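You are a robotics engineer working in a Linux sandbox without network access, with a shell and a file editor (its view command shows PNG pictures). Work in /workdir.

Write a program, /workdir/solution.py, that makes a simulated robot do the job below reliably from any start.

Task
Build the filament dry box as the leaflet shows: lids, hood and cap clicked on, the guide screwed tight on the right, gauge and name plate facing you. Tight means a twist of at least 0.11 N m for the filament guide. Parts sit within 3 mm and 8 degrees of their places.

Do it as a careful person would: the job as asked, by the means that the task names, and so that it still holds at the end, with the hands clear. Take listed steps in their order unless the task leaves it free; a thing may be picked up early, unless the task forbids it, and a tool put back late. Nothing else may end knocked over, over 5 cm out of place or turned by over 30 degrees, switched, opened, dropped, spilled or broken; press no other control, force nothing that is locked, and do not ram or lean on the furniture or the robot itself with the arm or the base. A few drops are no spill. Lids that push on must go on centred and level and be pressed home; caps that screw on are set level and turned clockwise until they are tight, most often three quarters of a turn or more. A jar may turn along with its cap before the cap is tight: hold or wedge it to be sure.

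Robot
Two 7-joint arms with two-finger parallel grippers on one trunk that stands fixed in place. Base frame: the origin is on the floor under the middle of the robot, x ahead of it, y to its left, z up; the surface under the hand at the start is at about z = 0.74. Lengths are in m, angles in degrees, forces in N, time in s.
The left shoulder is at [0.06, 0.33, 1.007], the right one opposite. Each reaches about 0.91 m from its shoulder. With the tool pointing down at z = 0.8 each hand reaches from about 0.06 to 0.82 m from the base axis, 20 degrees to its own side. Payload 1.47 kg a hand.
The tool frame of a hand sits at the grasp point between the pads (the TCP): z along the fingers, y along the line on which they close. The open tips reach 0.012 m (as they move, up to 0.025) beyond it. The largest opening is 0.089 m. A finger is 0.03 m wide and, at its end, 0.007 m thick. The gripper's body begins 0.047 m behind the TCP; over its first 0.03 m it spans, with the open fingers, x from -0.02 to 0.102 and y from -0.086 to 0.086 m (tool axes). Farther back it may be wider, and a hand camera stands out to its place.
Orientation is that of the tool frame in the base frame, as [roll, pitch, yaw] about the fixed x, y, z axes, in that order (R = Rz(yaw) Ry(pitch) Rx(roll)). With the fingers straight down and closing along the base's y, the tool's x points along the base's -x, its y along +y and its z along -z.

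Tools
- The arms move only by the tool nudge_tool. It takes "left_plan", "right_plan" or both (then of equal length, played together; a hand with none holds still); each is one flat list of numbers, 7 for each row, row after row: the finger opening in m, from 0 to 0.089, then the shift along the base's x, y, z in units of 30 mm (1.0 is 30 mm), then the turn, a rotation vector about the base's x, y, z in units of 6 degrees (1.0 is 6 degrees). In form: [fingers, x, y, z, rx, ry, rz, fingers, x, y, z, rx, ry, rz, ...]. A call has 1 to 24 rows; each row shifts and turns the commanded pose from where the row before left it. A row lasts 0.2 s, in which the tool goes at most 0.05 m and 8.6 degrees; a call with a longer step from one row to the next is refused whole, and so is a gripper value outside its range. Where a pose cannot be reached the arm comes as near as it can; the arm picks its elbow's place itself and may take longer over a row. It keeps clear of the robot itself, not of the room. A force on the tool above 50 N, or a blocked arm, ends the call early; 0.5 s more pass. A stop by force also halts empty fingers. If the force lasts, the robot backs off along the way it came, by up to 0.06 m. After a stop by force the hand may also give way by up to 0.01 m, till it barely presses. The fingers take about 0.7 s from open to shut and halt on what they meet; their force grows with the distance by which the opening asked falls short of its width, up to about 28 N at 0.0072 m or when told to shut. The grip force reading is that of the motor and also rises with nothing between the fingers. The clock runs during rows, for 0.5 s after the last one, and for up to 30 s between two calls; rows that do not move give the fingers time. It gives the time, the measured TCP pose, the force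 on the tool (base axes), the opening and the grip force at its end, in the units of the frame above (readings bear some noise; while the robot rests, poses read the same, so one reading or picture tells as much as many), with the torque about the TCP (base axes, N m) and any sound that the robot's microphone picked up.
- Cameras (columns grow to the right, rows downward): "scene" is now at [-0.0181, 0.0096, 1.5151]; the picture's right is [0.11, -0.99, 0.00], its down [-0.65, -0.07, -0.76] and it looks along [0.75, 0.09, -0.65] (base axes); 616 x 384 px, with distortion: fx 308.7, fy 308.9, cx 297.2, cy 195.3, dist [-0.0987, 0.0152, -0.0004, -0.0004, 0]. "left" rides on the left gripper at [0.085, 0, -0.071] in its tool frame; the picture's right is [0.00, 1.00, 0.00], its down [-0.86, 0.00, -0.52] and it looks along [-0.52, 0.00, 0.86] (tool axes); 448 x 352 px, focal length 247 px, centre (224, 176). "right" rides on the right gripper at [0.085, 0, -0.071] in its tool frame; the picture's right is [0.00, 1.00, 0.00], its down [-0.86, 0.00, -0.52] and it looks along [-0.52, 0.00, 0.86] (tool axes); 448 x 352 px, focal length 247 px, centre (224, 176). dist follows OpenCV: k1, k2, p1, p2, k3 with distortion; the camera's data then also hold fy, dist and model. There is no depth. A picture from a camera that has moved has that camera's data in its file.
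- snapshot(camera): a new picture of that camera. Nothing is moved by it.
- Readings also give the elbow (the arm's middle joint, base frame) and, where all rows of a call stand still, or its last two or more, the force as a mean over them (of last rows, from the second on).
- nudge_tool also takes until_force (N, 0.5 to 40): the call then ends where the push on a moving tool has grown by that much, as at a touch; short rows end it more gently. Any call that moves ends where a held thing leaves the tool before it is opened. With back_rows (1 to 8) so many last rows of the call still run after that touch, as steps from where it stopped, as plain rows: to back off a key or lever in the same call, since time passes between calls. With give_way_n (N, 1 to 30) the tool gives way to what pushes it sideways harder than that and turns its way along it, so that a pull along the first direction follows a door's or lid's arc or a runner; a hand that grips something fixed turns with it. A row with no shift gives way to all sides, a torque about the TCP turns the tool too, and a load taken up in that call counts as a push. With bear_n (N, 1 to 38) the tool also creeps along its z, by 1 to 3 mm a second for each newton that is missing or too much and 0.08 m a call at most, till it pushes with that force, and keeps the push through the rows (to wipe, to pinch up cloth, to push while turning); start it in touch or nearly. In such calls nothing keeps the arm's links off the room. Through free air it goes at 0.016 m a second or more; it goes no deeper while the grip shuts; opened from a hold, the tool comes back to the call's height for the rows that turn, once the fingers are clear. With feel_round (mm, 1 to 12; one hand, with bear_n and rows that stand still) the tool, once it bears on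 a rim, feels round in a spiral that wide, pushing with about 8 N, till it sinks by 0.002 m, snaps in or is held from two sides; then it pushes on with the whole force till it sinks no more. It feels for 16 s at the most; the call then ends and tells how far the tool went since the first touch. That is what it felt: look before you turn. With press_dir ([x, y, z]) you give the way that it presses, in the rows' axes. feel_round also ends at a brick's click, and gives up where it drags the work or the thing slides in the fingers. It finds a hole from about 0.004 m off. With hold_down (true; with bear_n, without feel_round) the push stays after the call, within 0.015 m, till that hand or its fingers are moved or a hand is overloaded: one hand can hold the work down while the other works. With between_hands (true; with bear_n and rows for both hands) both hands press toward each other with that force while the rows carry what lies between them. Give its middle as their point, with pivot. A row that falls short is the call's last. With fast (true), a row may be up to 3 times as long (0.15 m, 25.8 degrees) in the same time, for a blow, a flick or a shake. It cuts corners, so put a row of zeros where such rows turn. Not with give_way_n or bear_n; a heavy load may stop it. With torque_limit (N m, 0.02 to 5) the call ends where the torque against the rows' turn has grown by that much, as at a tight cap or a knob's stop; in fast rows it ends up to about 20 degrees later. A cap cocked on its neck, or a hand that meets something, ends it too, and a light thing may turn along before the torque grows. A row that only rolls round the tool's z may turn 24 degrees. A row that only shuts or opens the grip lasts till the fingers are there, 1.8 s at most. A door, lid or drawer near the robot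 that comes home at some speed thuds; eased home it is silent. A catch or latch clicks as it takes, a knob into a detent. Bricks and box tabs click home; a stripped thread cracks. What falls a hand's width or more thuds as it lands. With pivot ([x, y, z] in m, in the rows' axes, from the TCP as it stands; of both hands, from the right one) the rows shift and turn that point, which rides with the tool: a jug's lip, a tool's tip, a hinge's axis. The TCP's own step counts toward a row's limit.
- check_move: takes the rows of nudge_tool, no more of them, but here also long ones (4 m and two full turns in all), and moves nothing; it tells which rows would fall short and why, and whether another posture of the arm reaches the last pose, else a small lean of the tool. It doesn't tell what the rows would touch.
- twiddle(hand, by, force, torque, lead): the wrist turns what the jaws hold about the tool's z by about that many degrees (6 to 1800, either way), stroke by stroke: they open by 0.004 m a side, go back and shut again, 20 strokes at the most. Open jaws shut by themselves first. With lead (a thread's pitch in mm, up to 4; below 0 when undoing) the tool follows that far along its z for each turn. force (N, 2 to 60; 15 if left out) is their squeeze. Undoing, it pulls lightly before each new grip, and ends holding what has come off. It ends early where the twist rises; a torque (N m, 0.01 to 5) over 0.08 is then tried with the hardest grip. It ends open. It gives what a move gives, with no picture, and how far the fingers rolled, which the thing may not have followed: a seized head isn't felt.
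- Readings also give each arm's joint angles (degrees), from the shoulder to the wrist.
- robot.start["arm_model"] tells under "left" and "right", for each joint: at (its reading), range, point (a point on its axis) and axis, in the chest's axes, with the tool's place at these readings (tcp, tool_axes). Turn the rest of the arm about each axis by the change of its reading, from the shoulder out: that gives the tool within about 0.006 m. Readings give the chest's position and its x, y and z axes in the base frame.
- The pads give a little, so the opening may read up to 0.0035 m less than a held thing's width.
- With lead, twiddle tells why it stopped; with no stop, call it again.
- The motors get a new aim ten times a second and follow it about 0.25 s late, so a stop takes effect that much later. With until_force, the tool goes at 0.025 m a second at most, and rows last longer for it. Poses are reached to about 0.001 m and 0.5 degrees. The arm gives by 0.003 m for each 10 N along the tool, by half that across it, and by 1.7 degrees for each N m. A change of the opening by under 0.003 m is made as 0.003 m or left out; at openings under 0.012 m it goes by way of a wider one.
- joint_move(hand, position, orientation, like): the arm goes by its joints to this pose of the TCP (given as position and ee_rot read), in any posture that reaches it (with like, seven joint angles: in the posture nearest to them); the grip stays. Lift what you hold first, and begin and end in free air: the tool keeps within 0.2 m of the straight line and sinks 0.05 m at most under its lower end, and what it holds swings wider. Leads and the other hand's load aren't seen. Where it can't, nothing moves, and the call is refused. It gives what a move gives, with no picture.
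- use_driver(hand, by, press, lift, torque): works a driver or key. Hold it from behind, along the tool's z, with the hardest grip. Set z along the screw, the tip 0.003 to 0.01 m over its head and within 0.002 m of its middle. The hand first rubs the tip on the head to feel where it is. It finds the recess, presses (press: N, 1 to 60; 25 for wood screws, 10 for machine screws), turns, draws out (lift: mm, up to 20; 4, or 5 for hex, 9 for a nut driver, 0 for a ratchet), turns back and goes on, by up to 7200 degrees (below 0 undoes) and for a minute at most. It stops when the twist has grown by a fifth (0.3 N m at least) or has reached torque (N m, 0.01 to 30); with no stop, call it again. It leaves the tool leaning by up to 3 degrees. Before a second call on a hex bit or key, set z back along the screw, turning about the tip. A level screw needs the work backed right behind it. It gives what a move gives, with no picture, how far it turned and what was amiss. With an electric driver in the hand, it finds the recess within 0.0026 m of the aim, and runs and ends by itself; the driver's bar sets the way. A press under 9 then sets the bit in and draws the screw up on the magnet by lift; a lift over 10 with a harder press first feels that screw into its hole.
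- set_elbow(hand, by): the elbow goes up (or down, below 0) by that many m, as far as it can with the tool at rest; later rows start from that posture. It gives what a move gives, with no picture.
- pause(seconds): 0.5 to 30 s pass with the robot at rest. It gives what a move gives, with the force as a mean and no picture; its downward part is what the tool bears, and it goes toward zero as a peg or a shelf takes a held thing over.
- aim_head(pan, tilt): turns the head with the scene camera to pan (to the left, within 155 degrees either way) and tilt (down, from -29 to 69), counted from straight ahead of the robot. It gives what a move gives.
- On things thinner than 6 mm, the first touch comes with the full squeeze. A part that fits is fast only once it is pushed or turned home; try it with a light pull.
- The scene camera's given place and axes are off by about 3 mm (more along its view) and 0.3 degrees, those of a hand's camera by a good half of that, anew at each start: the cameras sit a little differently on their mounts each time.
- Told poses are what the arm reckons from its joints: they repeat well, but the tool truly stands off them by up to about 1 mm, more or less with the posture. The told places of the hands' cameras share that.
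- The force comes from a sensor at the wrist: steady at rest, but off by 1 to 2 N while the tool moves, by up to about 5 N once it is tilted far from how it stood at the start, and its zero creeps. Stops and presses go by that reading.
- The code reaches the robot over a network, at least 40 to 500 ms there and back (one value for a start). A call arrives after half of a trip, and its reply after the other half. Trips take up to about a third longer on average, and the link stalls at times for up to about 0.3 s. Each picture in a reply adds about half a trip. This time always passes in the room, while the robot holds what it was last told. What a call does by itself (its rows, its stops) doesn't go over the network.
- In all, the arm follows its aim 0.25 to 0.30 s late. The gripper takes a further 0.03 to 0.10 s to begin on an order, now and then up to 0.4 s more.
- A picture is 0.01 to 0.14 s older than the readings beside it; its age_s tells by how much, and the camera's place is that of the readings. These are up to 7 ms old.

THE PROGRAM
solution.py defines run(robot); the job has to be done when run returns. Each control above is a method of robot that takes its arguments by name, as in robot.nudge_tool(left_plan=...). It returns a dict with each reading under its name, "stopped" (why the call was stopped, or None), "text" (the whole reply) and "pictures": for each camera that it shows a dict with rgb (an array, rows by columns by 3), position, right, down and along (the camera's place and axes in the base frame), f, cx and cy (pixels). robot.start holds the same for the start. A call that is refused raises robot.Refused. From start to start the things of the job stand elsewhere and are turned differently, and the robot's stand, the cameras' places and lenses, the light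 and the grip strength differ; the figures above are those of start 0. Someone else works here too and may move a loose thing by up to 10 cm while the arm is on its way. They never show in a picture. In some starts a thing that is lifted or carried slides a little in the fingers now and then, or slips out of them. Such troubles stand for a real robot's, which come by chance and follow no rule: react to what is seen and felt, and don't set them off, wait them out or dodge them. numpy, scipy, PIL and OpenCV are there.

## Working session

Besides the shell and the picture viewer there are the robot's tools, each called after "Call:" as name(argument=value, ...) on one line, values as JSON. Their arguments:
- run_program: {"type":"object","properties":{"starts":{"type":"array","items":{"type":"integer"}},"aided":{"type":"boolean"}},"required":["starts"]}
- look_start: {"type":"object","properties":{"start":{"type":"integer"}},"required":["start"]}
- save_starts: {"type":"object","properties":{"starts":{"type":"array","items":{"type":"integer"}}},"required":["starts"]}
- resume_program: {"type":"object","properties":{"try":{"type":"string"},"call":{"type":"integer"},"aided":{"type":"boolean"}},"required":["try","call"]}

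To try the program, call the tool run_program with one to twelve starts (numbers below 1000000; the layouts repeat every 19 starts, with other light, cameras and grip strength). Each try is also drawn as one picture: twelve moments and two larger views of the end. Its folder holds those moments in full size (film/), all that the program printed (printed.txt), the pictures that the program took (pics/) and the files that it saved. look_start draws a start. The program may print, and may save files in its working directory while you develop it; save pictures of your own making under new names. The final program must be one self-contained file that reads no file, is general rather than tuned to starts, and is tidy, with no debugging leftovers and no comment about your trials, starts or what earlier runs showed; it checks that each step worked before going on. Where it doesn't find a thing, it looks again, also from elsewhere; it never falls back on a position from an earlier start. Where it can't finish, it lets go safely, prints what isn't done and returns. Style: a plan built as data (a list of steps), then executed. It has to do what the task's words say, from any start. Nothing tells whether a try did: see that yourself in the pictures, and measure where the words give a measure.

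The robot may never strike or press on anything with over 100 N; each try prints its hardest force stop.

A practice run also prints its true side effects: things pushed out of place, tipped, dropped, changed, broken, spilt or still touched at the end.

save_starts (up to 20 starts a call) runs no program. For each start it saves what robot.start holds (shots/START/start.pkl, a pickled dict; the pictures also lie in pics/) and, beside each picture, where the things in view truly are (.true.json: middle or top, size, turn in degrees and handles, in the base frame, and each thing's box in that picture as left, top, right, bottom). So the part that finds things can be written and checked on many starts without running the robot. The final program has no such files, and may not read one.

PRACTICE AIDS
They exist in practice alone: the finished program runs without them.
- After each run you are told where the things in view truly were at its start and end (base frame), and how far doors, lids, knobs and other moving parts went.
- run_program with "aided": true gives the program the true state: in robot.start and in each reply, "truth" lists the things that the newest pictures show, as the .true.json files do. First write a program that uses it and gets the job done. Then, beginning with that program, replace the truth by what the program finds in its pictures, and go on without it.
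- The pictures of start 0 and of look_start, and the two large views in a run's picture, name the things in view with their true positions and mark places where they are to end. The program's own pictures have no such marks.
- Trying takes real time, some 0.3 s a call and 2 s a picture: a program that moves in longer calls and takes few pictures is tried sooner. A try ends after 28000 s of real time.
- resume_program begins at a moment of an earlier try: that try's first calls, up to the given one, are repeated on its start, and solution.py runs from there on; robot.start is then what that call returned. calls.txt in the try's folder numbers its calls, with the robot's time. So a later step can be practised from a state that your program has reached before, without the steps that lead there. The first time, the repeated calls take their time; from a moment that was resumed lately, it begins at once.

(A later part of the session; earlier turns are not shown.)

```bash
cd /workdir; cat src/j_job.py src/k_main.py
```

```text
# ---------------------------------------------------------------- getting about and looking

INVENTORY = ((FOOT, 1), (SPOOL, 1), (HOOD, 1), (ROLLER, 2), (RACK, 1), (POT, 3), (LID, 3), (GUIDE, 1), (CAP, 1),
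             (PLATE, 1), (GAUGE, 1))
LOOKOUTS = ((0.58, 0.52), (0.76, 0.42), (0.76, 0.15), (0.50, 0.31), (0.53, 0.08))


class Bench:
    """What stands on the table, and the hands that go about over it and look at it."""

    def __init__(self, robot):
        self.robot, self.planner = robot, Planner(robot.start)
        state = dict(robot.start)
        self.arms = {hand: Arm(robot, hand, state, self.planner.arms[hand].shoulder) for hand in HANDS}
        self.things, self.holders, self.ground, self.surveys = [], [], None, 0

    @property
    def foot(self):
        return self.things[0]

    @property
    def base(self):
        """The part by which the box is best seen: the foot, until the hood is on."""
        return [thing for thing in self.things if thing.seat is not None and thing.kind in (FOOT, HOOD)][-1]

    def bodies(self, *but):
        clutter = [(self.ground, frame())] if self.ground else []
        return self.holders + clutter + [thing.body for thing in self.things if thing not in but]

    def overhead(self, hand, tool, q, gap):
        """A pose above `tool`, clear of all that stands on the table, and the posture there."""
        top = max([apply(thing.T, thing.kind.shape.corners)[:, 2].max() for thing in self.things] + [TABLE + 0.13])
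        rise = max(0.0, top + 0.11 - tool[2, 3])
        inward = unit((self.planner.arms[hand].shoulder - tool[:3, 3]) * [1, 1, 0])
        ways = itertools.product(np.arange(0, 0.3, 0.03), (0, 0.5, 1))
        for pull, righting in sorted(ways, key=lambda way: way[0] + 0.1 * way[1]):
            high = frame(inward * pull + Z * rise) @ about(tool[:3, 3], swing(tool[:3, 2], -Z), righting) @ tool
            path = [between(tool, high, share) for share in np.linspace(0.125, 1, 8)]
            found = self.planner.track(hand, q, path, self.bodies())
            if found is not None and not any(hand_hits(T, gap, self.bodies()) for T in path):
                return high, found
        raise Trouble(f"no free way up for the {hand} hand")

    def rise(self, arm):
        high, _ = self.overhead(arm.hand, arm.pose, arm.q, arm.gap)
        if distance(high, arm.pose) > 0.005:
            arm.follow([high], 0.04, rest=0)

    def park(self, arm):
        pose = shift(0.38, 0.5 * self.planner.arms[arm.hand].side, 1.07) @ tool_axes(0, 10)
        if distance(arm.pose, pose) > 0.02:
            self.rise(arm)
            arm.jump(pose, self.planner.postures(arm.hand, pose[None])[0][0])

    def travel(self, hand, tool, q, opening):
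        """Takes an empty hand to a pose, with the other one out of the way."""
        arm = self.arms[hand]
        for other in self.arms.values():
            if other is not arm:
                self.park(other)
        q = self.planner.arms[hand].solve(tool[None], q[None])[0][0]
        path = [between(arm.pose, tool, share) for share in np.linspace(0.1, 1, 10)]
        found = self.planner.track(hand, arm.q, path, self.bodies()) if distance(arm.pose, tool) < 0.3 else None
        if (found is None or np.abs(found - q).max() > 30
                or any(hand_hits(T, gap, self.bodies(), 0.015) for T in path for gap in (arm.gap, opening))):
            high, q = self.overhead(hand, tool, q, opening)
            self.rise(arm)
            try:
                arm.jump(high, q)
            except Trouble:
                self.park(arm)
                arm.jump(high, q)
        arm.opening = opening
        arm.follow([tool], 0.035, rest=3)
        return arm

    def study(self, point, sights=(-Z,), hands=HANDS, spans=(0.17, 0.22)):
        """Takes a hand to where its camera looks at a point along about one of the lines of sight."""
        turns = [tool_axes(*angles) for angles in itertools.product(range(-150, 151, 15), range(-24, 91, 12))]
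        tools, misses = [], []
        for R, span, pitch in itertools.product(turns, spans, (10, 0, 22)):
            aim = R @ MOUNT @ turn(X, pitch) @ shift(z=span)
            miss = min(angle_between(aim[:3, 2], sight) for sight in sights)
            if miss < 25:
                tools.append(frame(point - aim[:3, 3]) @ R)
                misses.append(miss / 15 + 5 * span + abs(pitch - 10) / 40)
        options = [(cost + miss + distance(self.arms[hand].pose, tool), hand, tool, q) for hand in hands if tools
                   for tool, miss, q, cost in zip(tools, misses, *self.planner.postures(hand, np.array(tools)))]
        for cost, hand, tool, q in sorted(options, key=lambda option: option[0]):
            eye = (tool @ MOUNT)[:3, 3]
            near = [point + 0.035 * unit(eye - point)]
            if np.isfinite(cost) and not (
                    hand_hits(tool, OPEN, self.bodies(), 0.015) or self.planner.arm_hits(hand, q, self.bodies())
                    or any(shape.hides(T, eye, near, 0.005)[0] for shape, T in self.bodies())):
                return self.travel(hand, tool, q, OPEN)
        raise NoWay("no hand can get a look there")

    def survey(self):
        """Looks over the whole table, each time from somewhat different places."""
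        aside, sights = (0.0, 0.04, -0.03)[self.surveys % 3], []
        self.surveys += 1
        for hand, arm in self.arms.items():
            tools = np.array([shift(x + abs(aside) - 0.036, (y + aside) * self.planner.arms[hand].side, 1.04)
                              @ tool_axes(0, 31) for x, y in LOOKOUTS])
            views = [self.travel(hand, tool, q, OPEN).look()
                     for tool, q, cost in zip(tools, *self.planner.postures(hand, tools)) if np.isfinite(cost)]
            views = arm.calibrate(views) if arm.table is None else views
            sights += [Patches(view, arm.table) for view in views]
        self.park(arm)
        scene = View(self.robot.snapshot(camera="scene")["pictures"]["scene"])
        self.take_stock(sights + [Patches(scene, table_colour([scene]))])

    def take_stock(self, sights):
        """Finds the box and all loose parts. What is found in a new place after the first time may lie anyhow."""
        known, self.ground = self.things, Ground(sights)
        self.things = [thing for thing in known if thing.seat is not None]
        if known:
            self.check_box(sights)
        for kind, count in INVENTORY:
            if self.things:
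                self.ground.shut_out_furniture(sights)
            count -= sum(thing.kind is kind for thing in self.things)
            search = Search(sights, kind, self.ground, self.bodies(), bool(known and kind.grasps))
            for T in search.best(count):
                found = Thing(kind, T, sure=not known)
                same = (thing for thing in known if thing.kind is kind and thing.sure and thing not in self.things
                        and np.hypot(*(thing.centre - found.centre)[:2]) < 0.007)
                self.things.append(next(same, found))
            if not self.things:
                raise Trouble("the foot is nowhere to be seen")
        self.foot.seat = (0, 0, 0)
        self.holders = self.holders if known else [(SPOOL_HOLDER, thing.T) for thing in self.things if thing.kind is SPOOL]
        self.ground.add_clutter(sights, [thing.body for thing in self.things] + self.holders)

    def check_box(self, sights):
        """Follows the box if it has been shifted, and gives up the parts that have left their seats."""
        base, near = self.base, nearest_sights(sights, self.base.centre)
        built = Shape([solid.placed(inverse(base.T) @ thing.T) for thing in self.things for solid in thing.kind.shape.coloured])
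        tries = [climb(near, built, shift(x, y) @ base.T, [X, Y], [Z]) for x in (0, -0.06, 0.06) for y in (0, -0.06, 0.06)]
        self.move_box(max(tries, key=lambda found: found[0])[1])
        self.move_box(Fitter([sight.view for sight in near[:2]], base.kind.shape, base.T,
                             [slide(X, 0.014), slide(Y, 0.014), swivel(Z, 8)], others=self.bodies(base)).best().T)
        for thing in sorted(self.things, key=lambda thing: -thing.centre[2]):
            covered = any(shape.hides(T, thing.centre + Z, [thing.centre], 0)[0] for shape, T in self.bodies(thing))
            if thing.fast or thing is self.foot or covered or likeness(nearest_sights(sights, thing.centre), *thing.body) > 0.2:
                for sight in sights:
                    sight.claim(*thing.body)
            else:
                self.things.remove(thing)
                thing.sure = False

    def move_box(self, T):
        """Takes all that is built in along, as the base comes to lie at T."""
        move = T @ inverse(self.base.T)
        for thing in self.things:
            if thing.seat is not None:
                thing.T = move @ thing.T

    def sight(self, thing, arm, view):
        """A view sorted into colours, in which all other things have claimed their pixels."""
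        sight = Patches(view, arm.table)
        for other in self.things:
            if other is not thing:
                sight.claim(*other.body)
        return sight

    def locate(self, thing, arm, view, reach=0.012):
        """The pose of a thing in a close view; it may lie `reach` aside."""
        wide = [slide(X, reach), slide(Y, reach)] + [swivel(Z, 700 * reach)] * (not thing.kind.stands_round(thing.T))
        fit = Fitter([view], thing.kind.shape, thing.T, wide, [slide(Z, 0.001)], self.bodies(thing)).best()
        if thing.kind in (FOOT, HOOD):
            found = fit.score > 0.42
        else:
            found = fit.score > 0.2 and likeness([self.sight(thing, arm, view)], thing.kind.shape, fit.T) > 0.2
        if fit.share < 0.1 or not found:
            thing.sure = False
            raise Trouble(f"the {thing.kind.name} is not where it was")
        return fit.T

    def locate_box(self, arm, view):
        self.move_box(self.locate(self.base, arm, view, 0.005))

    def locate_held(self, thing, arm, view, grip):
        """The frame of a held thing in the tool's. It is taken to have slid only if that fits clearly better."""
        tool, shape, sight = arm.pose, thing.kind.shape, self.sight(thing, arm, view)
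        x, y, z = tool[:3, :3].T
        rocking = [swivel(x, 1), swivel(z, 1)]
        still = Fitter([view], shape, tool @ grip, [slide(axis, 0.0012) for axis in (x, y, z)], rocking + [swivel(y, 1)])
        slid = Fitter([view], shape, tool @ grip, [slide(x, 0.007), slide(z, 0.007), swivel(y, 10)], rocking + [slide(y, 0.0008)])
        fits = [(odds * fit.score * likeness([sight], shape, fit.T), fit.T) for odds, fit in ((1.25, still.best()), (1, slid.best()))]
        thing.T = max(fits, key=lambda fit: fit[0])[1]
        return inverse(tool) @ thing.T

    def examine(self, thing):
        """Looks closely at a small part that has been upset, from several sides, to learn how it lies."""
        sights = []
        for way in (-Z, Y - Z, X - Z, -Y - Z):
            with contextlib.suppress(NoWay):
                arm = self.study(thing.centre, [way])
                sights.append(self.sight(thing, arm, arm.look()))
        T = next(Search(sights, thing.kind, self.ground, self.bodies(thing), True).best(1), None) if sights else None
        if T is None:
            raise Trouble(f"the {thing.kind.name} is not to be made out")
        thing.T, thing.sure, thing.faced = T, True, thing.kind not in MARKED

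    def read_face(self, thing, sides=(-1, 1)):
        """Looks at a broad face of the gauge or the plate, whose front has marks on its upper half."""
        shape, normal = thing.kind.shape, thing.T[:3, 0]
        arm = self.study(thing.centre, [-side * normal - 0.8 * Z for side in sides if side * normal[2] > -0.6])
        view = arm.look()
        thing.T = self.locate(thing, arm, view, 0.008)
        side, ticks = np.sign((view.eye - thing.centre) @ normal), np.linspace(-1, 1, 40)
        half = shape.high - shape.middle - [0, 0.002, 0.002]
        face = apply(thing.T, shape.middle + half * [(side, side * y, -z) for z in ticks for y in ticks])
        shades = view.colours(view.project(face).reshape(40, 40, 2)).mean(axis=2)
        marks = (shades < 0.8 * ndimage.grey_closing(shades, (9, 9))) & view.shows(face, self.bodies(thing)).reshape(40, 40)
        thing.faced = marks.mean() > 0.03
        if thing.faced:
            quarters = np.argmax([np.rot90(marks, k)[4:22].sum() for k in range(4)])
            thing.T = thing.T @ about(shape.middle, side * X, -90 * quarters)
        if thing.faced != (side < 0):
            thing.T = thing.T @ turn(Z, 180)


# ---------------------------------------------------------------- handling

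class Job(Bench):
    """The actions of the plan."""

    def seated(self, step):
        return next((thing for thing in self.things if thing.seat == step.seat and thing.kind is step.kind), None)

    def seat_of(self, step):
        """Where a part comes to rest in its seat, before it is made fast."""
        return self.foot.T @ mm(*step.seat) @ mm(z=step.kind.proud)

    def fits(self, thing, T, room=0.015):
        points = apply(T, thing.kind.points[::5])
        return self.ground.is_open(points).all() and not crowded(points, room, self.bodies(thing))

    def spots(self, thing, rests, room):
        """For each free place on the table near a thing, nearest first, its poses there in these rests."""
        places = np.array(list(itertools.product(np.arange(0.45, 0.81, 0.05), np.arange(-0.55, 0.56, 0.05))))
        away = np.linalg.norm(places - thing.centre[:2], axis=1)
        ways = [turn(Z, yaw) @ rest for rest in rests for yaw in range(0, 360, 360 if thing.kind.stands_round(rest) else 30)]
        for place in places[np.argsort(away)[:(away < 0.35).sum()]]:
            poses = [shift(*place) @ T for T in ways if self.fits(thing, shift(*place) @ T, room)]
            if poses:
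                yield poses

    def plan(self, thing, goal, bodies):
        """The next transfer: straight to the goal, by way of another place, a slide, or turning the part over."""
        kind = thing.kind
        route = functools.partial(self.planner.route, kind, thing.T, goal, bodies)
        transfer = route()
        if not transfer:
            spots = sum(self.spots(thing, kind.rests[:1], 0.015), [])
            transfer = route(spots)
        if not transfer and kind.hauls:
            transfer = self.planner.haul(kind, thing.T, goal, bodies, spots, lambda T: self.fits(thing, T))
        if not transfer and kind.spare:
            rests = kind.rests[:2] if kind.axis is not None else kind.rests + [T @ turn(Z, 180) for T in kind.rests[1:]]
            transfer = route(sum(itertools.islice(self.spots(thing, rests, 0.05), 0, 18, 3), []), kind.spare)
        return transfer

    def approach(self, thing, goal):
        """Brings a hand over a thing for the next leg of its way to the goal."""
        seen_by = None
        for _ in range(5):
            transfer = self.plan(thing, goal, self.bodies(thing))
            if not transfer:
                raise NoWay(f"no way to bring the {thing.kind.name} to its place")
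            hold, opening, way = transfer.pick
            arm, hover = self.arms[hold.hand], frame(way * HOVER) @ hold.tool
            if seen_by is arm and distance(arm.pose, hover) < 0.03 and np.linalg.norm(twist_between(arm.pose, hover)) < 20:
                return arm, transfer
            if thing.kind.large and transfer.goal is goal and seen_by is not arm:
                self.locate_box(arm, self.study(self.foot.centre + 0.12 * Z, hands=[hold.hand]).look())
            seen_by = self.travel(hold.hand, hover, hold.q, opening)
            thing.T = self.locate(thing, arm, arm.look())
        raise Trouble(f"the {thing.kind.name} does not stay in one place")

    def grip(self, thing, arm, access):
        """Comes down on a thing, looks once more and shuts the fingers. Gives its frame in the tool's."""
        hold, arm.opening, way = access
        grip, before, thing.sure = inverse(hold.tool) @ thing.T, thing.centre, False
        arm.follow([frame(way * HOVER) @ hold.tool], 0.015, rest=3)
        if arm.follow([frame(way * 0.004) @ hold.tool], 0.005, until_force=5):
            raise Trouble(f"the hand met something on its way to the {thing.kind.name}")
        thing.T = self.locate(thing, arm, arm.look(), 0.004)
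        arm.settle(frame((thing.centre - before) * [1, 1, 0]) @ hold.tool)
        arm.fingers(hold.grasp.width - 0.012)
        if not arm.holds(hold.grasp.width):
            raise Trouble(f"the grip on the {thing.kind.name} failed")
        return grip

    def put(self, thing, arm, transfer, grip, step):
        """Carries a gripped thing to the end of the transfer, which is the step's seat if one is given."""
        kind, grasp = thing.kind, transfer.pick.hold.grasp
        path = self.planner.carry(arm.hand, arm.q, arm.pose, transfer.place.hold.tool, kind, grip,
                                  grasp.width, self.bodies(thing))
        if path is None:
            raise Trouble(f"no free way for the {kind.name}")
        arm.follow(path, 0.025, rest=3)
        for _ in range(4):
            if not arm.holds(grasp.width):
                raise Trouble(f"the {kind.name} slipped out")
            view = arm.look()
            grip = self.locate_held(thing, arm, view, grip)
            if step and not kind.large:
                self.locate_box(arm, view)
            goal = nearest_alike(kind, self.seat_of(step) if step else transfer.goal, thing.T)
            above = shift(z=thing.T[2, 3] - goal[2, 3]) @ goal
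            arm.settle(above @ inverse(grip))
            if distance(above, thing.T) < 0.004 and np.linalg.norm(twist_between(above, thing.T)) < 3:
                left = arm.lower((arm.pose @ grip)[2, 3] - goal[2, 3], wiggle=bool(step))
                if left < (0.003 if step else 0.008):
                    thing.T = shift(z=goal[2, 3] - (arm.pose @ grip)[2, 3]) @ arm.pose @ grip
                    return
                arm.follow([shift(z=0.012) @ arm.pose], 0.006)
        raise Trouble(f"the {kind.name} does not go into its place")

    def deliver(self, thing, arm, transfer, grip, step):
        """Puts a thing down as planned or, failing that, back where it was."""
        back = Transfer(transfer.place, transfer.pick, thing.T)
        try:
            self.put(thing, arm, transfer, grip, step)
        except Trouble:
            if arm.holds(transfer.pick.hold.grasp.width):
                self.put(thing, arm, back, grip, None)
                self.let_go(arm, back.place)
            raise

    def let_go(self, arm, access):
        arm.fingers(access.opening)
        arm.follow([frame(access.way * HOVER) @ arm.pose], 0.015)

    def move(self, thing, goal, step=None):
        """Takes a thing one leg of its way to the goal, the step's seat if one is given. Gives the arm once there."""
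        arm, transfer = self.approach(thing, goal)
        grip, up = self.grip(thing, arm, transfer.pick), thing.T[2, :3]
        if any(transfer.pick.hold.grasp is haul for haul in thing.kind.hauls):
            arm.follow([between(thing.T, transfer.goal, share) @ inverse(grip) for share in np.linspace(0.1, 1, 10)], 0.012)
            thing.T = frame(Z * (thing.T - arm.pose @ grip)[2, 3]) @ arm.pose @ grip
        else:
            self.deliver(thing, arm, transfer, grip, step if transfer.goal is goal else None)
        self.let_go(arm, transfer.place)
        thing.T, thing.sure = thing.kind.levelled(thing.T), angle_between(up, thing.T[2, :3]) < 30
        return arm if transfer.goal is goal else None

    def bring(self, thing, step):
        """Brings a part to the step's seat, by way of other places if need be."""
        for _ in range(7):
            if not (thing.sure or thing.kind.large):
                self.examine(thing)
            if not thing.faced:
                self.read_face(thing)
            arm = self.move(thing, self.seat_of(step), step)
            if arm:
                return self.confirm(thing, arm, step)
        raise Trouble(f"the {thing.kind.name} does not get to its place")

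    def clear_way(self, thing, goal):
        """Puts aside a loose part that keeps the hands from another."""
        others = [other for other in self.things if other.seat is None and other.kind.grasps and other is not thing]
        for other in sorted(others, key=lambda other: distance(other.T, thing.T))[:3]:
            if self.plan(thing, goal, self.bodies(thing, other)):
                for T in itertools.chain(*self.spots(other, other.kind.rests[:1], 0.06)):
                    if distance(T, thing.T) > 0.18 and self.planner.route(other.kind, other.T, T, self.bodies(other)):
                        return self.move(other, T)
        raise Trouble(f"no way to bring the {thing.kind.name} to its place")

    def place(self, step):
        """Seats the nearest loose part of the kind that there is a way for, or else makes way for one."""
        loose = [thing for thing in self.things if thing.kind is step.kind and thing.seat is None]
        if not loose:
            raise Trouble(f"no {step.kind.name} is to be seen")
        loose.sort(key=lambda thing: (thing.sure, distance(thing.T, self.seat_of(step))))
        for thing in loose:
            with contextlib.suppress(NoWay):
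                return self.bring(thing, step)
        return self.clear_way(loose[0], self.seat_of(step))

    def confirm(self, thing, arm, step):
        """Makes sure that a part sits in its seat, the right way round."""
        view = arm.look()
        if thing.kind is not HOOD:
            self.locate_box(arm, view)
        thing.T = nearest_alike(thing.kind, self.seat_of(step), thing.T)
        thing.T, thing.sure = self.locate(thing, arm, view, 0.004), False
        if distance(thing.T, self.seat_of(step)) > 0.004:
            raise Trouble(f"the {thing.kind.name} does not sit right")
        if not thing.faced:
            self.read_face(thing, sides=[-1])
        thing.sure = True
        if thing.kind not in MARKED or np.linalg.norm(twist_between(thing.T, self.seat_of(step))) < 20:
            thing.seat = step.seat

    def reach(self, thing, grasps, price=lambda hold: 0.0):
        """Brings a hand over a thing that is to stay where it is, and looks at it from there."""
        holds = sum(self.planner.holds(Kind(thing.kind.name, thing.kind.shape), [thing.T @ S for S in ROUND], grasps), [])
        holds.sort(key=lambda hold: hold.cost + np.abs(hold.q - self.arms[hold.hand].q).max() / 100)
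        found = (self.planner.access(hold, thing.body, self.bodies(thing), PLACE_MARGINS) for hold in holds)
        found = list(itertools.islice(filter(None, found), 12))
        if not found:
            raise Trouble(f"no hand gets at the {thing.kind.name}")
        hold, opening, way = min(found, key=lambda access: price(access.hold))
        arm, before = self.travel(hold.hand, frame(way * HOVER) @ hold.tool, hold.q, 0.045), thing.centre
        thing.T = self.locate(thing, arm, arm.look(), 0.004)
        return arm, Access(hold._replace(tool=frame(thing.centre - before) @ hold.tool), opening, way)

    def made_fast(self, thing):
        thing.T, thing.fast = mm(z=-thing.kind.proud) @ thing.T, True

    def click(self, step):
        """Presses a part home with the shut finger tips. One that is silent twice under the full force is home already."""
        thing = self.seated(step)
        arm, (hold, _, way) = self.reach(thing, presses(thing.kind.shape.high[2] * 1000))
        arm.fingers(0.0)
        arm.follow([frame(way * HOVER) @ hold.tool, frame(way * 0.004) @ hold.tool], 0.012)
        arm.settle(hold.tool)
        snaps = arm.snaps
        firm = arm.press(0.016, 45)
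        arm.follow([frame(way * HOVER) @ arm.pose], 0.02)
        home, thing.pressed = arm.snaps > snaps or (firm and thing.pressed), firm or arm.snaps > snaps
        if not home:
            raise Trouble(f"the {thing.kind.name} did not click")
        self.made_fast(thing)

    def sweep(self, thing, hold):
        """The angles, from counter-clockwise to clockwise, to which an open hand can swing round a thing."""
        angles, bodies = [0], self.bodies(thing)
        for sense in (1, -1):
            q = hold.q
            for angle in sense * np.arange(8, 49, 8):
                tool = about(thing.centre, Z, angle) @ hold.tool
                q = self.planner.track(hold.hand, q, [tool], bodies, AT_EASE)
                if q is None or hand_hits(tool, hold.grasp.width + 0.02, bodies):
                    break
                angles.append(angle)
        return max(angles), min(angles)

    def screw(self, step):
        """Turns a part clockwise, stroke by stroke, until it is tight. A hood that pops meanwhile is no longer fast."""
        thing = self.seated(step)
        arm, access = self.reach(thing, thing.kind.grasps, lambda hold: hold.cost - np.ptp(self.sweep(thing, hold)) / 30)
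        hold, width = access.hold, access.hold.grasp.width
        first, last = self.sweep(thing, hold)
        offset = frame(-thing.centre) @ hold.tool
        arm.opening, pops = width + 0.02, arm.pops
        arm.follow([frame(access.way * HOVER) @ hold.tool, hold.tool], 0.008)
        for _ in range(1800 // max(first - last, 30)):
            arm.swing(thing.centre, first - twist_between(offset, arm.pose)[2])
            thing.T = self.locate(thing, arm, arm.look(), 0.003)
            arm.settle(frame(thing.centre) @ turn(Z, first) @ offset)
            tight = arm.tighten(thing.centre, first - last, width)
            arm.fingers(width + 0.02)
            self.base.fast &= arm.pops == pops
            if tight:
                self.made_fast(thing)
                arm.follow([shift(z=0.04) @ arm.pose], 0.015)
                return self.locate_box(arm, arm.look())
        raise Trouble(f"the {thing.kind.name} does not get tight")

    def back_off(self):
        """Frees the hands; what one of them still holds is set down first."""
        for arm in self.arms.values():
            if arm.reading("finger_force") > 8:
                if arm.gap > 0.005:
                    arm.follow([shift(z=TABLE - arm.pose[2, 3]) @ arm.pose], 0.005, until_force=3)
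                arm.fingers(arm.gap + 0.01)
            if arm.pose[2, 3] < 1.0:
                ways = [[frame(way * d) @ arm.pose for d in np.linspace(0.01, HOVER, 6)] for way in (Z, -arm.pose[:3, 2])]
                arm.follow(min(ways, key=lambda way: sum(hand_hits(T, arm.gap, self.bodies()) for T in way))[-1:], 0.01)

    def left(self, plan):
        """The steps that are not done."""
        return [step for step in plan if not self.seated(step) or (step.action != "place" and not self.seated(step).fast)]

    def carry_out(self, plan):
        """Works through the plan, looking over the table afresh after any trouble, and takes the hands away."""
        tries, in_doubt = collections.Counter(), True
        while self.left(plan) and tries[self.left(plan)[0]] < PATIENCE:
            tries[self.left(plan)[0]] += 1
            try:
                if in_doubt:
                    self.back_off()
                    self.survey()
                step = self.left(plan)[0]
                getattr(self, step.action)(step)
                self.planner.whim, in_doubt = 0.0, False
            except Trouble as trouble:
                print(f"{trouble}; looking again")
                self.planner.whim, in_doubt = self.planner.whim + 0.15, True
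        with contextlib.suppress(Trouble):
            self.back_off()
            for arm in self.arms.values():
                self.park(arm)


def nearest_alike(kind, goal, T):
    """Of all poses in which a part lies as in `goal`, the one nearest to T."""
    if kind.axis is None:
        return goal
    now, wanted = T[:3, :3] @ kind.axis, goal[:3, :3] @ kind.axis
    if kind.axis is X and now @ wanted < 0:
        wanted = -wanted
    return frame(goal[:3, 3], (turn(swing(now, wanted), 1) @ T)[:3, :3])


# ---------------------------------------------------------------- the plan

Step = collections.namedtuple("Step", "action kind seat")
PATIENCE = 7

PLAN = [
    *(Step("place", ROLLER, (0, y, 27)) for y in (34, -34)),
    *(Step("place", POT, (x, y, 10)) for x, y in RINGS),
    *(Step(action, LID, (x, y, 43.3)) for x, y in RINGS for action in ("place", "click")),
    Step("place", GAUGE, (-26, -75, 10)),
    Step("place", PLATE, (-65.8, 0, 9.5)),
    Step("place", SPOOL, (0, 0, 87)),
    *(Step(action, HOOD, (0, 0, 10)) for action in ("place", "click")),
    *(Step(action, GUIDE, (0, -71.8, 162.3)) for action in ("place", "screw")),
    *(Step(action, CAP, (0, -71.8, 183.9)) for action in ("place", "click")),
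]


def run(robot):
    job = Job(robot)
    job.carry_out(PLAN)
    for step in job.left(PLAN):
        print(f"not done: {step.action} the {step.kind.name}")
```

```bash
cd /workdir; cat src/a_geom.py src/d_models.py src/d_parts.py
```

```text
import collections
import contextlib
import copy
import functools
import itertools

import cv2
import numpy as np
from scipy import ndimage
from scipy.spatial.transform import Rotation

HANDS = ("left", "right")
X, Y, Z = np.eye(3)


class Trouble(Exception):
    """A step did not work out; the job looks again and tries once more."""


class NoWay(Trouble):
    """No way was found to get at a part or to bring it where it is wanted."""


# ---------------------------------------------------------------- frames

def frame(p=(0, 0, 0), R=None):
    T = np.eye(4)
    T[:3, 3] = p
    if R is not None:
        T[:3, :3] = R
    return T


def turn(axis, degrees):
    return frame(R=Rotation.from_rotvec(np.asarray(axis, float) * np.radians(degrees)).as_matrix())


def shift(x=0.0, y=0.0, z=0.0):
    return frame((x, y, z))


def inverse(T):
    return frame(-T[:3, :3].T @ T[:3, 3], T[:3, :3].T)


def apply(T, points):
    return np.asarray(points, float) @ T[:3, :3].T + T[:3, 3]


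def about(point, axis, degrees):
    return frame(point) @ turn(axis, degrees) @ frame(-np.asarray(point))


def unit(v):
    return v / (np.linalg.norm(v, axis=-1, keepdims=True) + 1e-12)


def angle_between(a, b):
    return float(np.degrees(np.arccos(np.clip(unit(a) @ unit(b), -1, 1))))


def swing(a, b):
    """Rotation vector, in degrees, of the least turn that brings the direction a to b."""
    return unit(np.cross(a, b)) * angle_between(a, b)


def heading(v):
    return float(np.degrees(np.arctan2(v[1], v[0])))


def wrap(degrees, period=360.0):
    return (degrees + period / 2) % period - period / 2


def distance(A, B):
    return float(np.linalg.norm(A[:3, 3] - B[:3, 3]))


def twist_between(A, B):
    """Rotation vector, in degrees and base axes, that turns A into B."""
    return Rotation.from_matrix(B[:3, :3] @ A[:3, :3].T).as_rotvec(degrees=True)


def tool_axes(azimuth, lean):
    """Tool leaning `lean` from straight down toward `azimuth`, its camera on that side."""
    return turn(Z, azimuth) @ turn(Y, -lean) @ turn(X, 180)


# ---------------------------------------------------------------- the hand

TABLE = 0.74
OPEN = 0.089
MOUNT = frame((0.085, 0, -0.071), np.array([[0, 1, 0], [-0.85535, 0, -0.51805], [-0.51805, 0, 0.85535]]).T)


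def finger_tip(gap):
    """How far the finger tips reach beyond the TCP; they swing on links."""
    return float(np.sqrt(0.055 ** 2 - (gap / 2 - 0.009) ** 2) - 0.030)


def hand_parts(gap):
    """The solids of a hand at this opening, each with the room it is to keep and its grain."""
    g, t = gap * 500, finger_tip(gap) * 1000
    parts = [(cylinder(57, (-160, -76)), 0.006, 0.016), (box((50, 103), (-22, 22), (-100, -47)), 0.006, 0.014)]
    for s in (-1, 1):
        parts += [(box((-15, 15), (s * g, s * (g + 7.5)), (t - 14, t)), 0.001, 0.005),
                  (box((-15, 15), (s * g, s * (g + 12)), (t - 37, t - 14)), 0.001, 0.008),
                  (box((-20, 20), (s * g, s * (g + 22)), (t - 51, t - 37)), 0.002, 0.014),
                  (box((-20, 20), (s * g, s * (g + 39)), (-76, t - 51)), 0.003, 0.014)]
    return parts


@functools.lru_cache(None)
def hand_points(gap):
    clouds = [(solid.surface(grain), room) for solid, room, grain in hand_parts(gap)]
    return np.vstack([c for c, _ in clouds]), np.hstack([np.full(len(c), room) for c, room in clouds])


def finger_shape(gap):
    return Shape([solid for solid, _, _ in hand_parts(gap)[2:]])


def finger_outline(gap):
    """The edges of the finger tips as the hand's own camera sees them."""
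    g, t = gap * 500, finger_tip(gap) * 1000 - 1.4
    lines = []
    for s in (-1, 1):
        inner, outer = s * g, s * (g + 7.5)
        lines += [[(14.8, s * (g + 2), t - 0.25), (14.8, outer, t - 0.25)], [(12, inner, t), (-12, inner, t)],
                  [(-14.6, inner, t - 2), (-14.6, inner, t - 26)], [(14.8, outer, t), (14.8, outer, t - 13)]]
    return Shape([box((-1, 1), (-1, 1), (t - 1, t), "plain")], lines, clear=True)


# ---------------------------------------------------------------- the parts

Grasp = collections.namedtuple("Grasp", "T width cost")


def pinches(at, width, reach, leans, depth=3.0, cost=0.0, sides=(0, 180)):
    """Grasps that close along the y of the frame `at` on its origin, coming from its z.

    The lowest corner of the pads ends `reach` mm past that origin, at each lean of the tool.
    """
    grasps = []
    for side, lean in itertools.product(sides, leans):
        sin, cos = abs(np.sin(np.radians(lean))), max(np.cos(np.radians(lean)), 1e-3)
        deep = np.clip((reach - 15 * sin) / cos, depth, reach)
        aside = np.sign(lean) * np.clip((reach - deep * cos) / max(sin, 1e-3) - 15, -11, 0)
        pad = shift(aside / 1000, 0, finger_tip(width / 1000) - deep / 1000)
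        grasps.append(Grasp(at @ tool_axes(side, lean) @ inverse(pad), width / 1000, cost + abs(lean - 15) / 60))
    return grasps


def all_round(at, width, across, height):
    """Grasps from all round a part that close along the y of the frame `at` in its middle.

    Some come straight at a face. The others slant into a corner so that the pads clear the table
    with the part on either of the two faces there, and so serve to turn it over.
    """
    grasps = []
    for quarter, deep in enumerate((height, across) * 2):
        grasps += pinches(at @ turn(Y, 90 * quarter), width, min(deep / 2 - 2, 6), (-20, 0, 20), cost=0.6)
    for flip, spin, lean, side in itertools.product((0, 180), (0, 180), (30, 60), (0, 180)):
        sin, cos = np.sin(np.radians(lean)), np.cos(np.radians(lean))
        pinched = height - 2 - 30 * sin + (across / 2 - 2) * sin / cos
        pad = mm(across / 2 - 2 - 15 * cos, 0, 2 + 15 * sin - height / 2) @ tool_axes(0, lean) @ turn(Z, side)
        if pinched > 2.5:
            T = at @ turn(Y, flip) @ turn(Z, spin) @ pad @ shift(z=-finger_tip(width / 1000))
            grasps.append(Grasp(T, width / 1000, 0.6 + 4 / pinched))
    return grasps


def presses(height, leans=(12, 20, 30, 40, 50, 60)):
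    """Poses in which the lower edge of the shut finger tips lies just over the middle of a top."""
    edge = shift(-0.015, 0, finger_tip(0))
    return [Grasp(mm(z=height + 4) @ tool_axes(0, lean) @ inverse(edge), 0.0, lean / 60) for lean in leans]


def mm(x=0.0, y=0.0, z=0.0):
    return shift(x / 1000, y / 1000, z / 1000)


class Kind:
    """A sort of part: its shape, the turns that leave it the same, and the ways to grip it.

    It is laid out in one of the `usual` ways, and can lie on the table in its `rests`; `yaws` are the headings
    that a search tells apart. The `spare` grasps serve where it lies otherwise, the `hauls` to slide it along.
    It stands `proud` of its seat by so many millimetres until it is clicked or screwed home.
    """

    def __init__(self, name, shape, turns=(frame(),), axis=None, grasps=(), spare=(), hauls=(),
                 usual=(frame(),), rests=(frame(),), yaws=range(0, 180, 15), proud=0.0):
        self.name, self.shape, self.turns, self.axis = name, shape, np.array(turns), axis
        self.grasps, self.spare, self.hauls, self.yaws, self.proud = list(grasps), list(spare), hauls, yaws, proud
        self.usual, self.rests = ([shift(z=TABLE - (shape.corners @ R[2, :3]).min()) @ R for R in ways]
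                                  for ways in (usual, rests))
        self.points = shape.surface(min(0.012, shape.radius / 4))
        self.large = shape.radius > 0.05

    def stands_round(self, T):
        """Whether a turn about the vertical leaves the part the same in this pose."""
        return self.axis is not None and abs(T[2, :3] @ self.axis) > 0.99

    def levelled(self, T):
        """The same pose, with a round part turned about its axis until its y is level."""
        if self.axis is None or self.stands_round(T):
            return T
        axis = T[:3, :3] @ self.axis
        return frame(T[:3, 3]) @ turn(Z, heading(axis)) @ turn(Y, angle_between(axis, Z) - angle_between(self.axis, Z))


def foot_shape():
    solids = painted(DARK, box((-54.7, 54.8), (-106.5, 106.5), (0, 10), "plain"),
                     box((-74.8, -54), (-107.5, 107.5), (0, 9)), or_else=GREY)
    lines, circles = rectangle(0, 0, 49.4, 101.4, 10), []
    for x, y, outer, inner, top, lip in ((0, 0, (54.8, 106.5), (49.4, 101.4), 17, 14.4),
                                         (-26, -75, (10.6, 20.6), (7.4, 17.4), 17.8, 16.3),
                                         (-65.8, 0, (7.6, 28.5), (4.7, 25.4), 16.3, 14.8)):
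        solids += walls(x, y, outer, inner, (9, lip), "plain")
        solids += walls(x, y, outer, np.array(outer) - 1.5, (lip, top), "plain")
        lines += rectangle(x, y, *outer, top) + rectangle(x, y, *inner, lip)
    lines += rectangle(0, 0, 55.5, 107.8, 1)
    for x, y in RINGS:
        solids.append(cylinder(18.6, (10, 17.7), x, y, "glass", bore=15.5))
        circles += [(x, y, 17.7, 18.6), (x, y, 15.7, 15.5)]
    for x, y in itertools.product((-31, 31), (-34, 34)):
        solids += [box((x - 3, x + 3), (y + s * 4.5, y + s * 10), (10, 31.5)) for s in (-1, 1)]
        solids.append(box((x - 3, x + 3), (y - 10, y + 10), (10, 22.5)))
    return Shape(solids, lines, circles)


def hood_shape():
    outer, inner = (48.4, 100.3), (46.4, 98.3)
    solids = painted(ORANGE, box((-7.8, 7.8), (-29.2, 29.2), (149.6, 172)))
    solids += painted(DARK, box((-48.4, 48.4), (-100.3, 100.3), (147.6, 149.6)), or_else=GREY)
    solids += painted(YELLOW, cylinder(9, (149.6, 153), 0, -71.8), cylinder(4, (153, 163), 0, -71.8), or_else=ORANGE)
    solids += [box((a * 45.4, a * 48.4), (b * 97.3, b * 100.3), (9.5, 147.6)) for a in (-1, 1) for b in (-1, 1)]
    solids += walls(0, 0, outer, inner, (0, 9.5), "plain") + walls(0, 0, outer, inner, (9.5, 147.6), "glass")
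    return Shape(solids, rectangle(0, 0, *outer, 0) + rectangle(0, 0, *outer, 9.5))


RINGS = ((22, 77), (22, -77), (-22, 77))
ROUND = [turn(Z, a) for a in range(0, 360, 15)]
LEANS = (0, 8, 15, 22, 30, 38, 45)
CROSSWISE = turn(Z, 90)

ROUND_RESTS = (frame(), turn(Y, 90), turn(Y, 180))
BLOCK_RESTS = (frame(), turn(Y, 90), turn(X, 90))
HOOD_RESTS = (frame(), turn(Y, -90), turn(Y, 90))
ALL_YAWS = range(0, 360, 15)

FOOT = Kind("foot", foot_shape(), yaws=range(-75, 91, 15))
ROLLER = Kind("roller",
              Shape(painted(ORANGE, drum(10, (-24, 24)), drum(14, (-26.5, -24)), drum(14, (24, 26.5)))
                    + [drum(4, (-34, 34))]),
              [turn(Z, 0), turn(Z, 180)], X, pinches(frame(), 20, 13, (0, 8, 15, 21, 26), sides=(0,)),
              [g for a in (-40, -20, 0, 20, 40) for g in pinches(turn(X, a), 20, 7, (-25, 0, 25), cost=0.6, sides=(0,))],
              usual=[mm(z=8.5)])
POT = Kind("pot",
           Shape(painted(WHITE | GREY, cylinder(15, (0, 33.5)), cylinder(12, (33.5, 39.5)), or_else=ORANGE)
                 + painted(ORANGE, cylinder(9.3, (39.4, 39.5)))),
           ROUND, Z, pinches(mm(z=27), 30, 10, LEANS, sides=(0,)), all_round(mm(z=19.7), 30, 30, 39.5),
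           rests=ROUND_RESTS, yaws=ALL_YAWS)
LID = Kind("lid",
           Shape(painted(TEAL, cylinder(15.45, (0, 10.3))) + [cylinder(14.8, (10.3, 10.9))],
                 circles=[(0, 0, 10.9, r + side) for r in (3.1, 6.6, 10.1) for side in (-0.5, 0.5)]),
           ROUND, Z, pinches(mm(z=8), 31.2, 6.3, LEANS, sides=(0,)), all_round(mm(z=5.45), 31.2, 31, 10.9),
           rests=ROUND_RESTS, yaws=ALL_YAWS, proud=1.2)
GAUGE = Kind("gauge", Shape(painted(WHITE | GREY, box((-7, 7), (-17, 17), (0, 32)))),
             grasps=pinches(mm(z=26) @ CROSSWISE, 14, 12, (-15, 0, 15, 30), cost=0.1)
             + pinches(mm(z=28), 34, 6.5, (-15,) + LEANS),
             spare=all_round(mm(z=16), 34, 14, 32) + all_round(mm(z=16) @ CROSSWISE, 14, 34, 32), rests=BLOCK_RESTS)
PLATE = Kind("name plate", Shape(painted(YELLOW, box((-4, 4), (-25, 25), (0, 24)))),
             grasps=pinches(mm(z=18) @ CROSSWISE, 8, 7, (-15, 0, 15, 30)) + pinches(mm(z=18), 50, 9, (-15,) + LEANS),
             spare=all_round(mm(z=12), 50, 8, 24) + all_round(mm(z=12) @ CROSSWISE, 8, 50, 24), rests=BLOCK_RESTS)
SPOOL = Kind("spool",
             Shape(painted(GREEN, drum(52, (-19, 19), 26))
                   + painted(GREEN, drum(60, (-22, -19), 26), drum(60, (19, 22), 26), or_else=DARK)),
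             [turn(Z, a) @ turn(X, b) for a in (0, 180) for b in range(0, 360, 20)], X,
             pinches(mm(z=43) @ CROSSWISE, 44, 17, (0, 20, 40), depth=10, sides=(0,)),
             [g for s in (-1, 1) for g in pinches(mm(-20.5, s * 38, 2.4), 44, 22, (60, 72), 18, 1.0, (0,))],
             usual=[mm(z=6)], rests=(frame(), turn(Y, 90)))
HOOD = Kind("hood", hood_shape(),
            grasps=pinches(mm(z=164), 60, 12, range(-75, 76, 15), depth=8)
            + pinches(mm(z=169), 60, 11, (-90, 90), depth=10)
            + pinches(mm(z=164) @ CROSSWISE, 16, 12, (0, 15, 30), cost=0.2),
            hauls=[g for a in (-1, 1) for b in (-1, 1) for g in pinches(
                mm(a * 20, b * 99.5, 8) @ turn(X, 180) @ turn(Z, 90 + a * 90), 3, 16, (30, 42), 10, sides=(0,))]
            + [g for a in (-20, 20) for g in pinches(mm(z=173) @ turn(Z, a), 61, 16, (90,), 16)],
            usual=HOOD_RESTS, rests=HOOD_RESTS, yaws=ALL_YAWS, proud=1.2)
GUIDE = Kind("guide", Shape(painted(BLUE, cylinder(11.8, (0, 11)), cylinder(13, (11, 21)), cylinder(5, (21, 30)))),
             ROUND, Z, pinches(mm(z=16), 26, 11, LEANS, depth=5, sides=(0,)), all_round(mm(z=15), 26, 26, 30),
             rests=ROUND_RESTS[:2], yaws=ALL_YAWS, proud=4.8)
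CAP = Kind("cap", Shape(painted(RED, cylinder(8.95, (0, 14.6))) + [cylinder(7.5, (14.6, 16))]),
           ROUND, Z, pinches(mm(z=11), 18, 8, LEANS, sides=(0,)),
           all_round(mm(z=8), 18, 18, 16) + pinches(mm(z=11), 18, 8, (90,), 5),
           rests=ROUND_RESTS, yaws=ALL_YAWS, proud=1.2)
MARKED = (GAUGE, PLATE)

RACK = Kind("roller rack", Shape(painted(WHITE | GREY, box((-38, 38), (-60, 60), (0, 5)), or_else=DARK)
                                 + [box((a * 28, a * 35), (b * 24, b * 46), (5, 23), "plain")
                                    for a in (-1, 1) for b in (-1, 1)]))
SPOOL_HOLDER = Shape([box((-30, 30), (-52, 52), (-66, -39))])


class Thing:
    """A part and where it was last seen; once built in, its seat and whether it has been made fast.

    It is `sure` while it is known how it lies, and `faced` once the marks on its front have been seen.
    """

    def __init__(self, kind, T, sure):
        self.kind, self.T, self.sure = kind, T, sure
        self.seat, self.pressed, self.fast, self.faced = None, False, False, kind not in MARKED

    @property
    def body(self):
        tippy = self.seat is None and self.kind in (SPOOL, HOOD)
        return self.kind.shape.with_berth(0.004 * tippy), self.T

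    @property
    def centre(self):
        return apply(self.T, self.kind.shape.middle)
```

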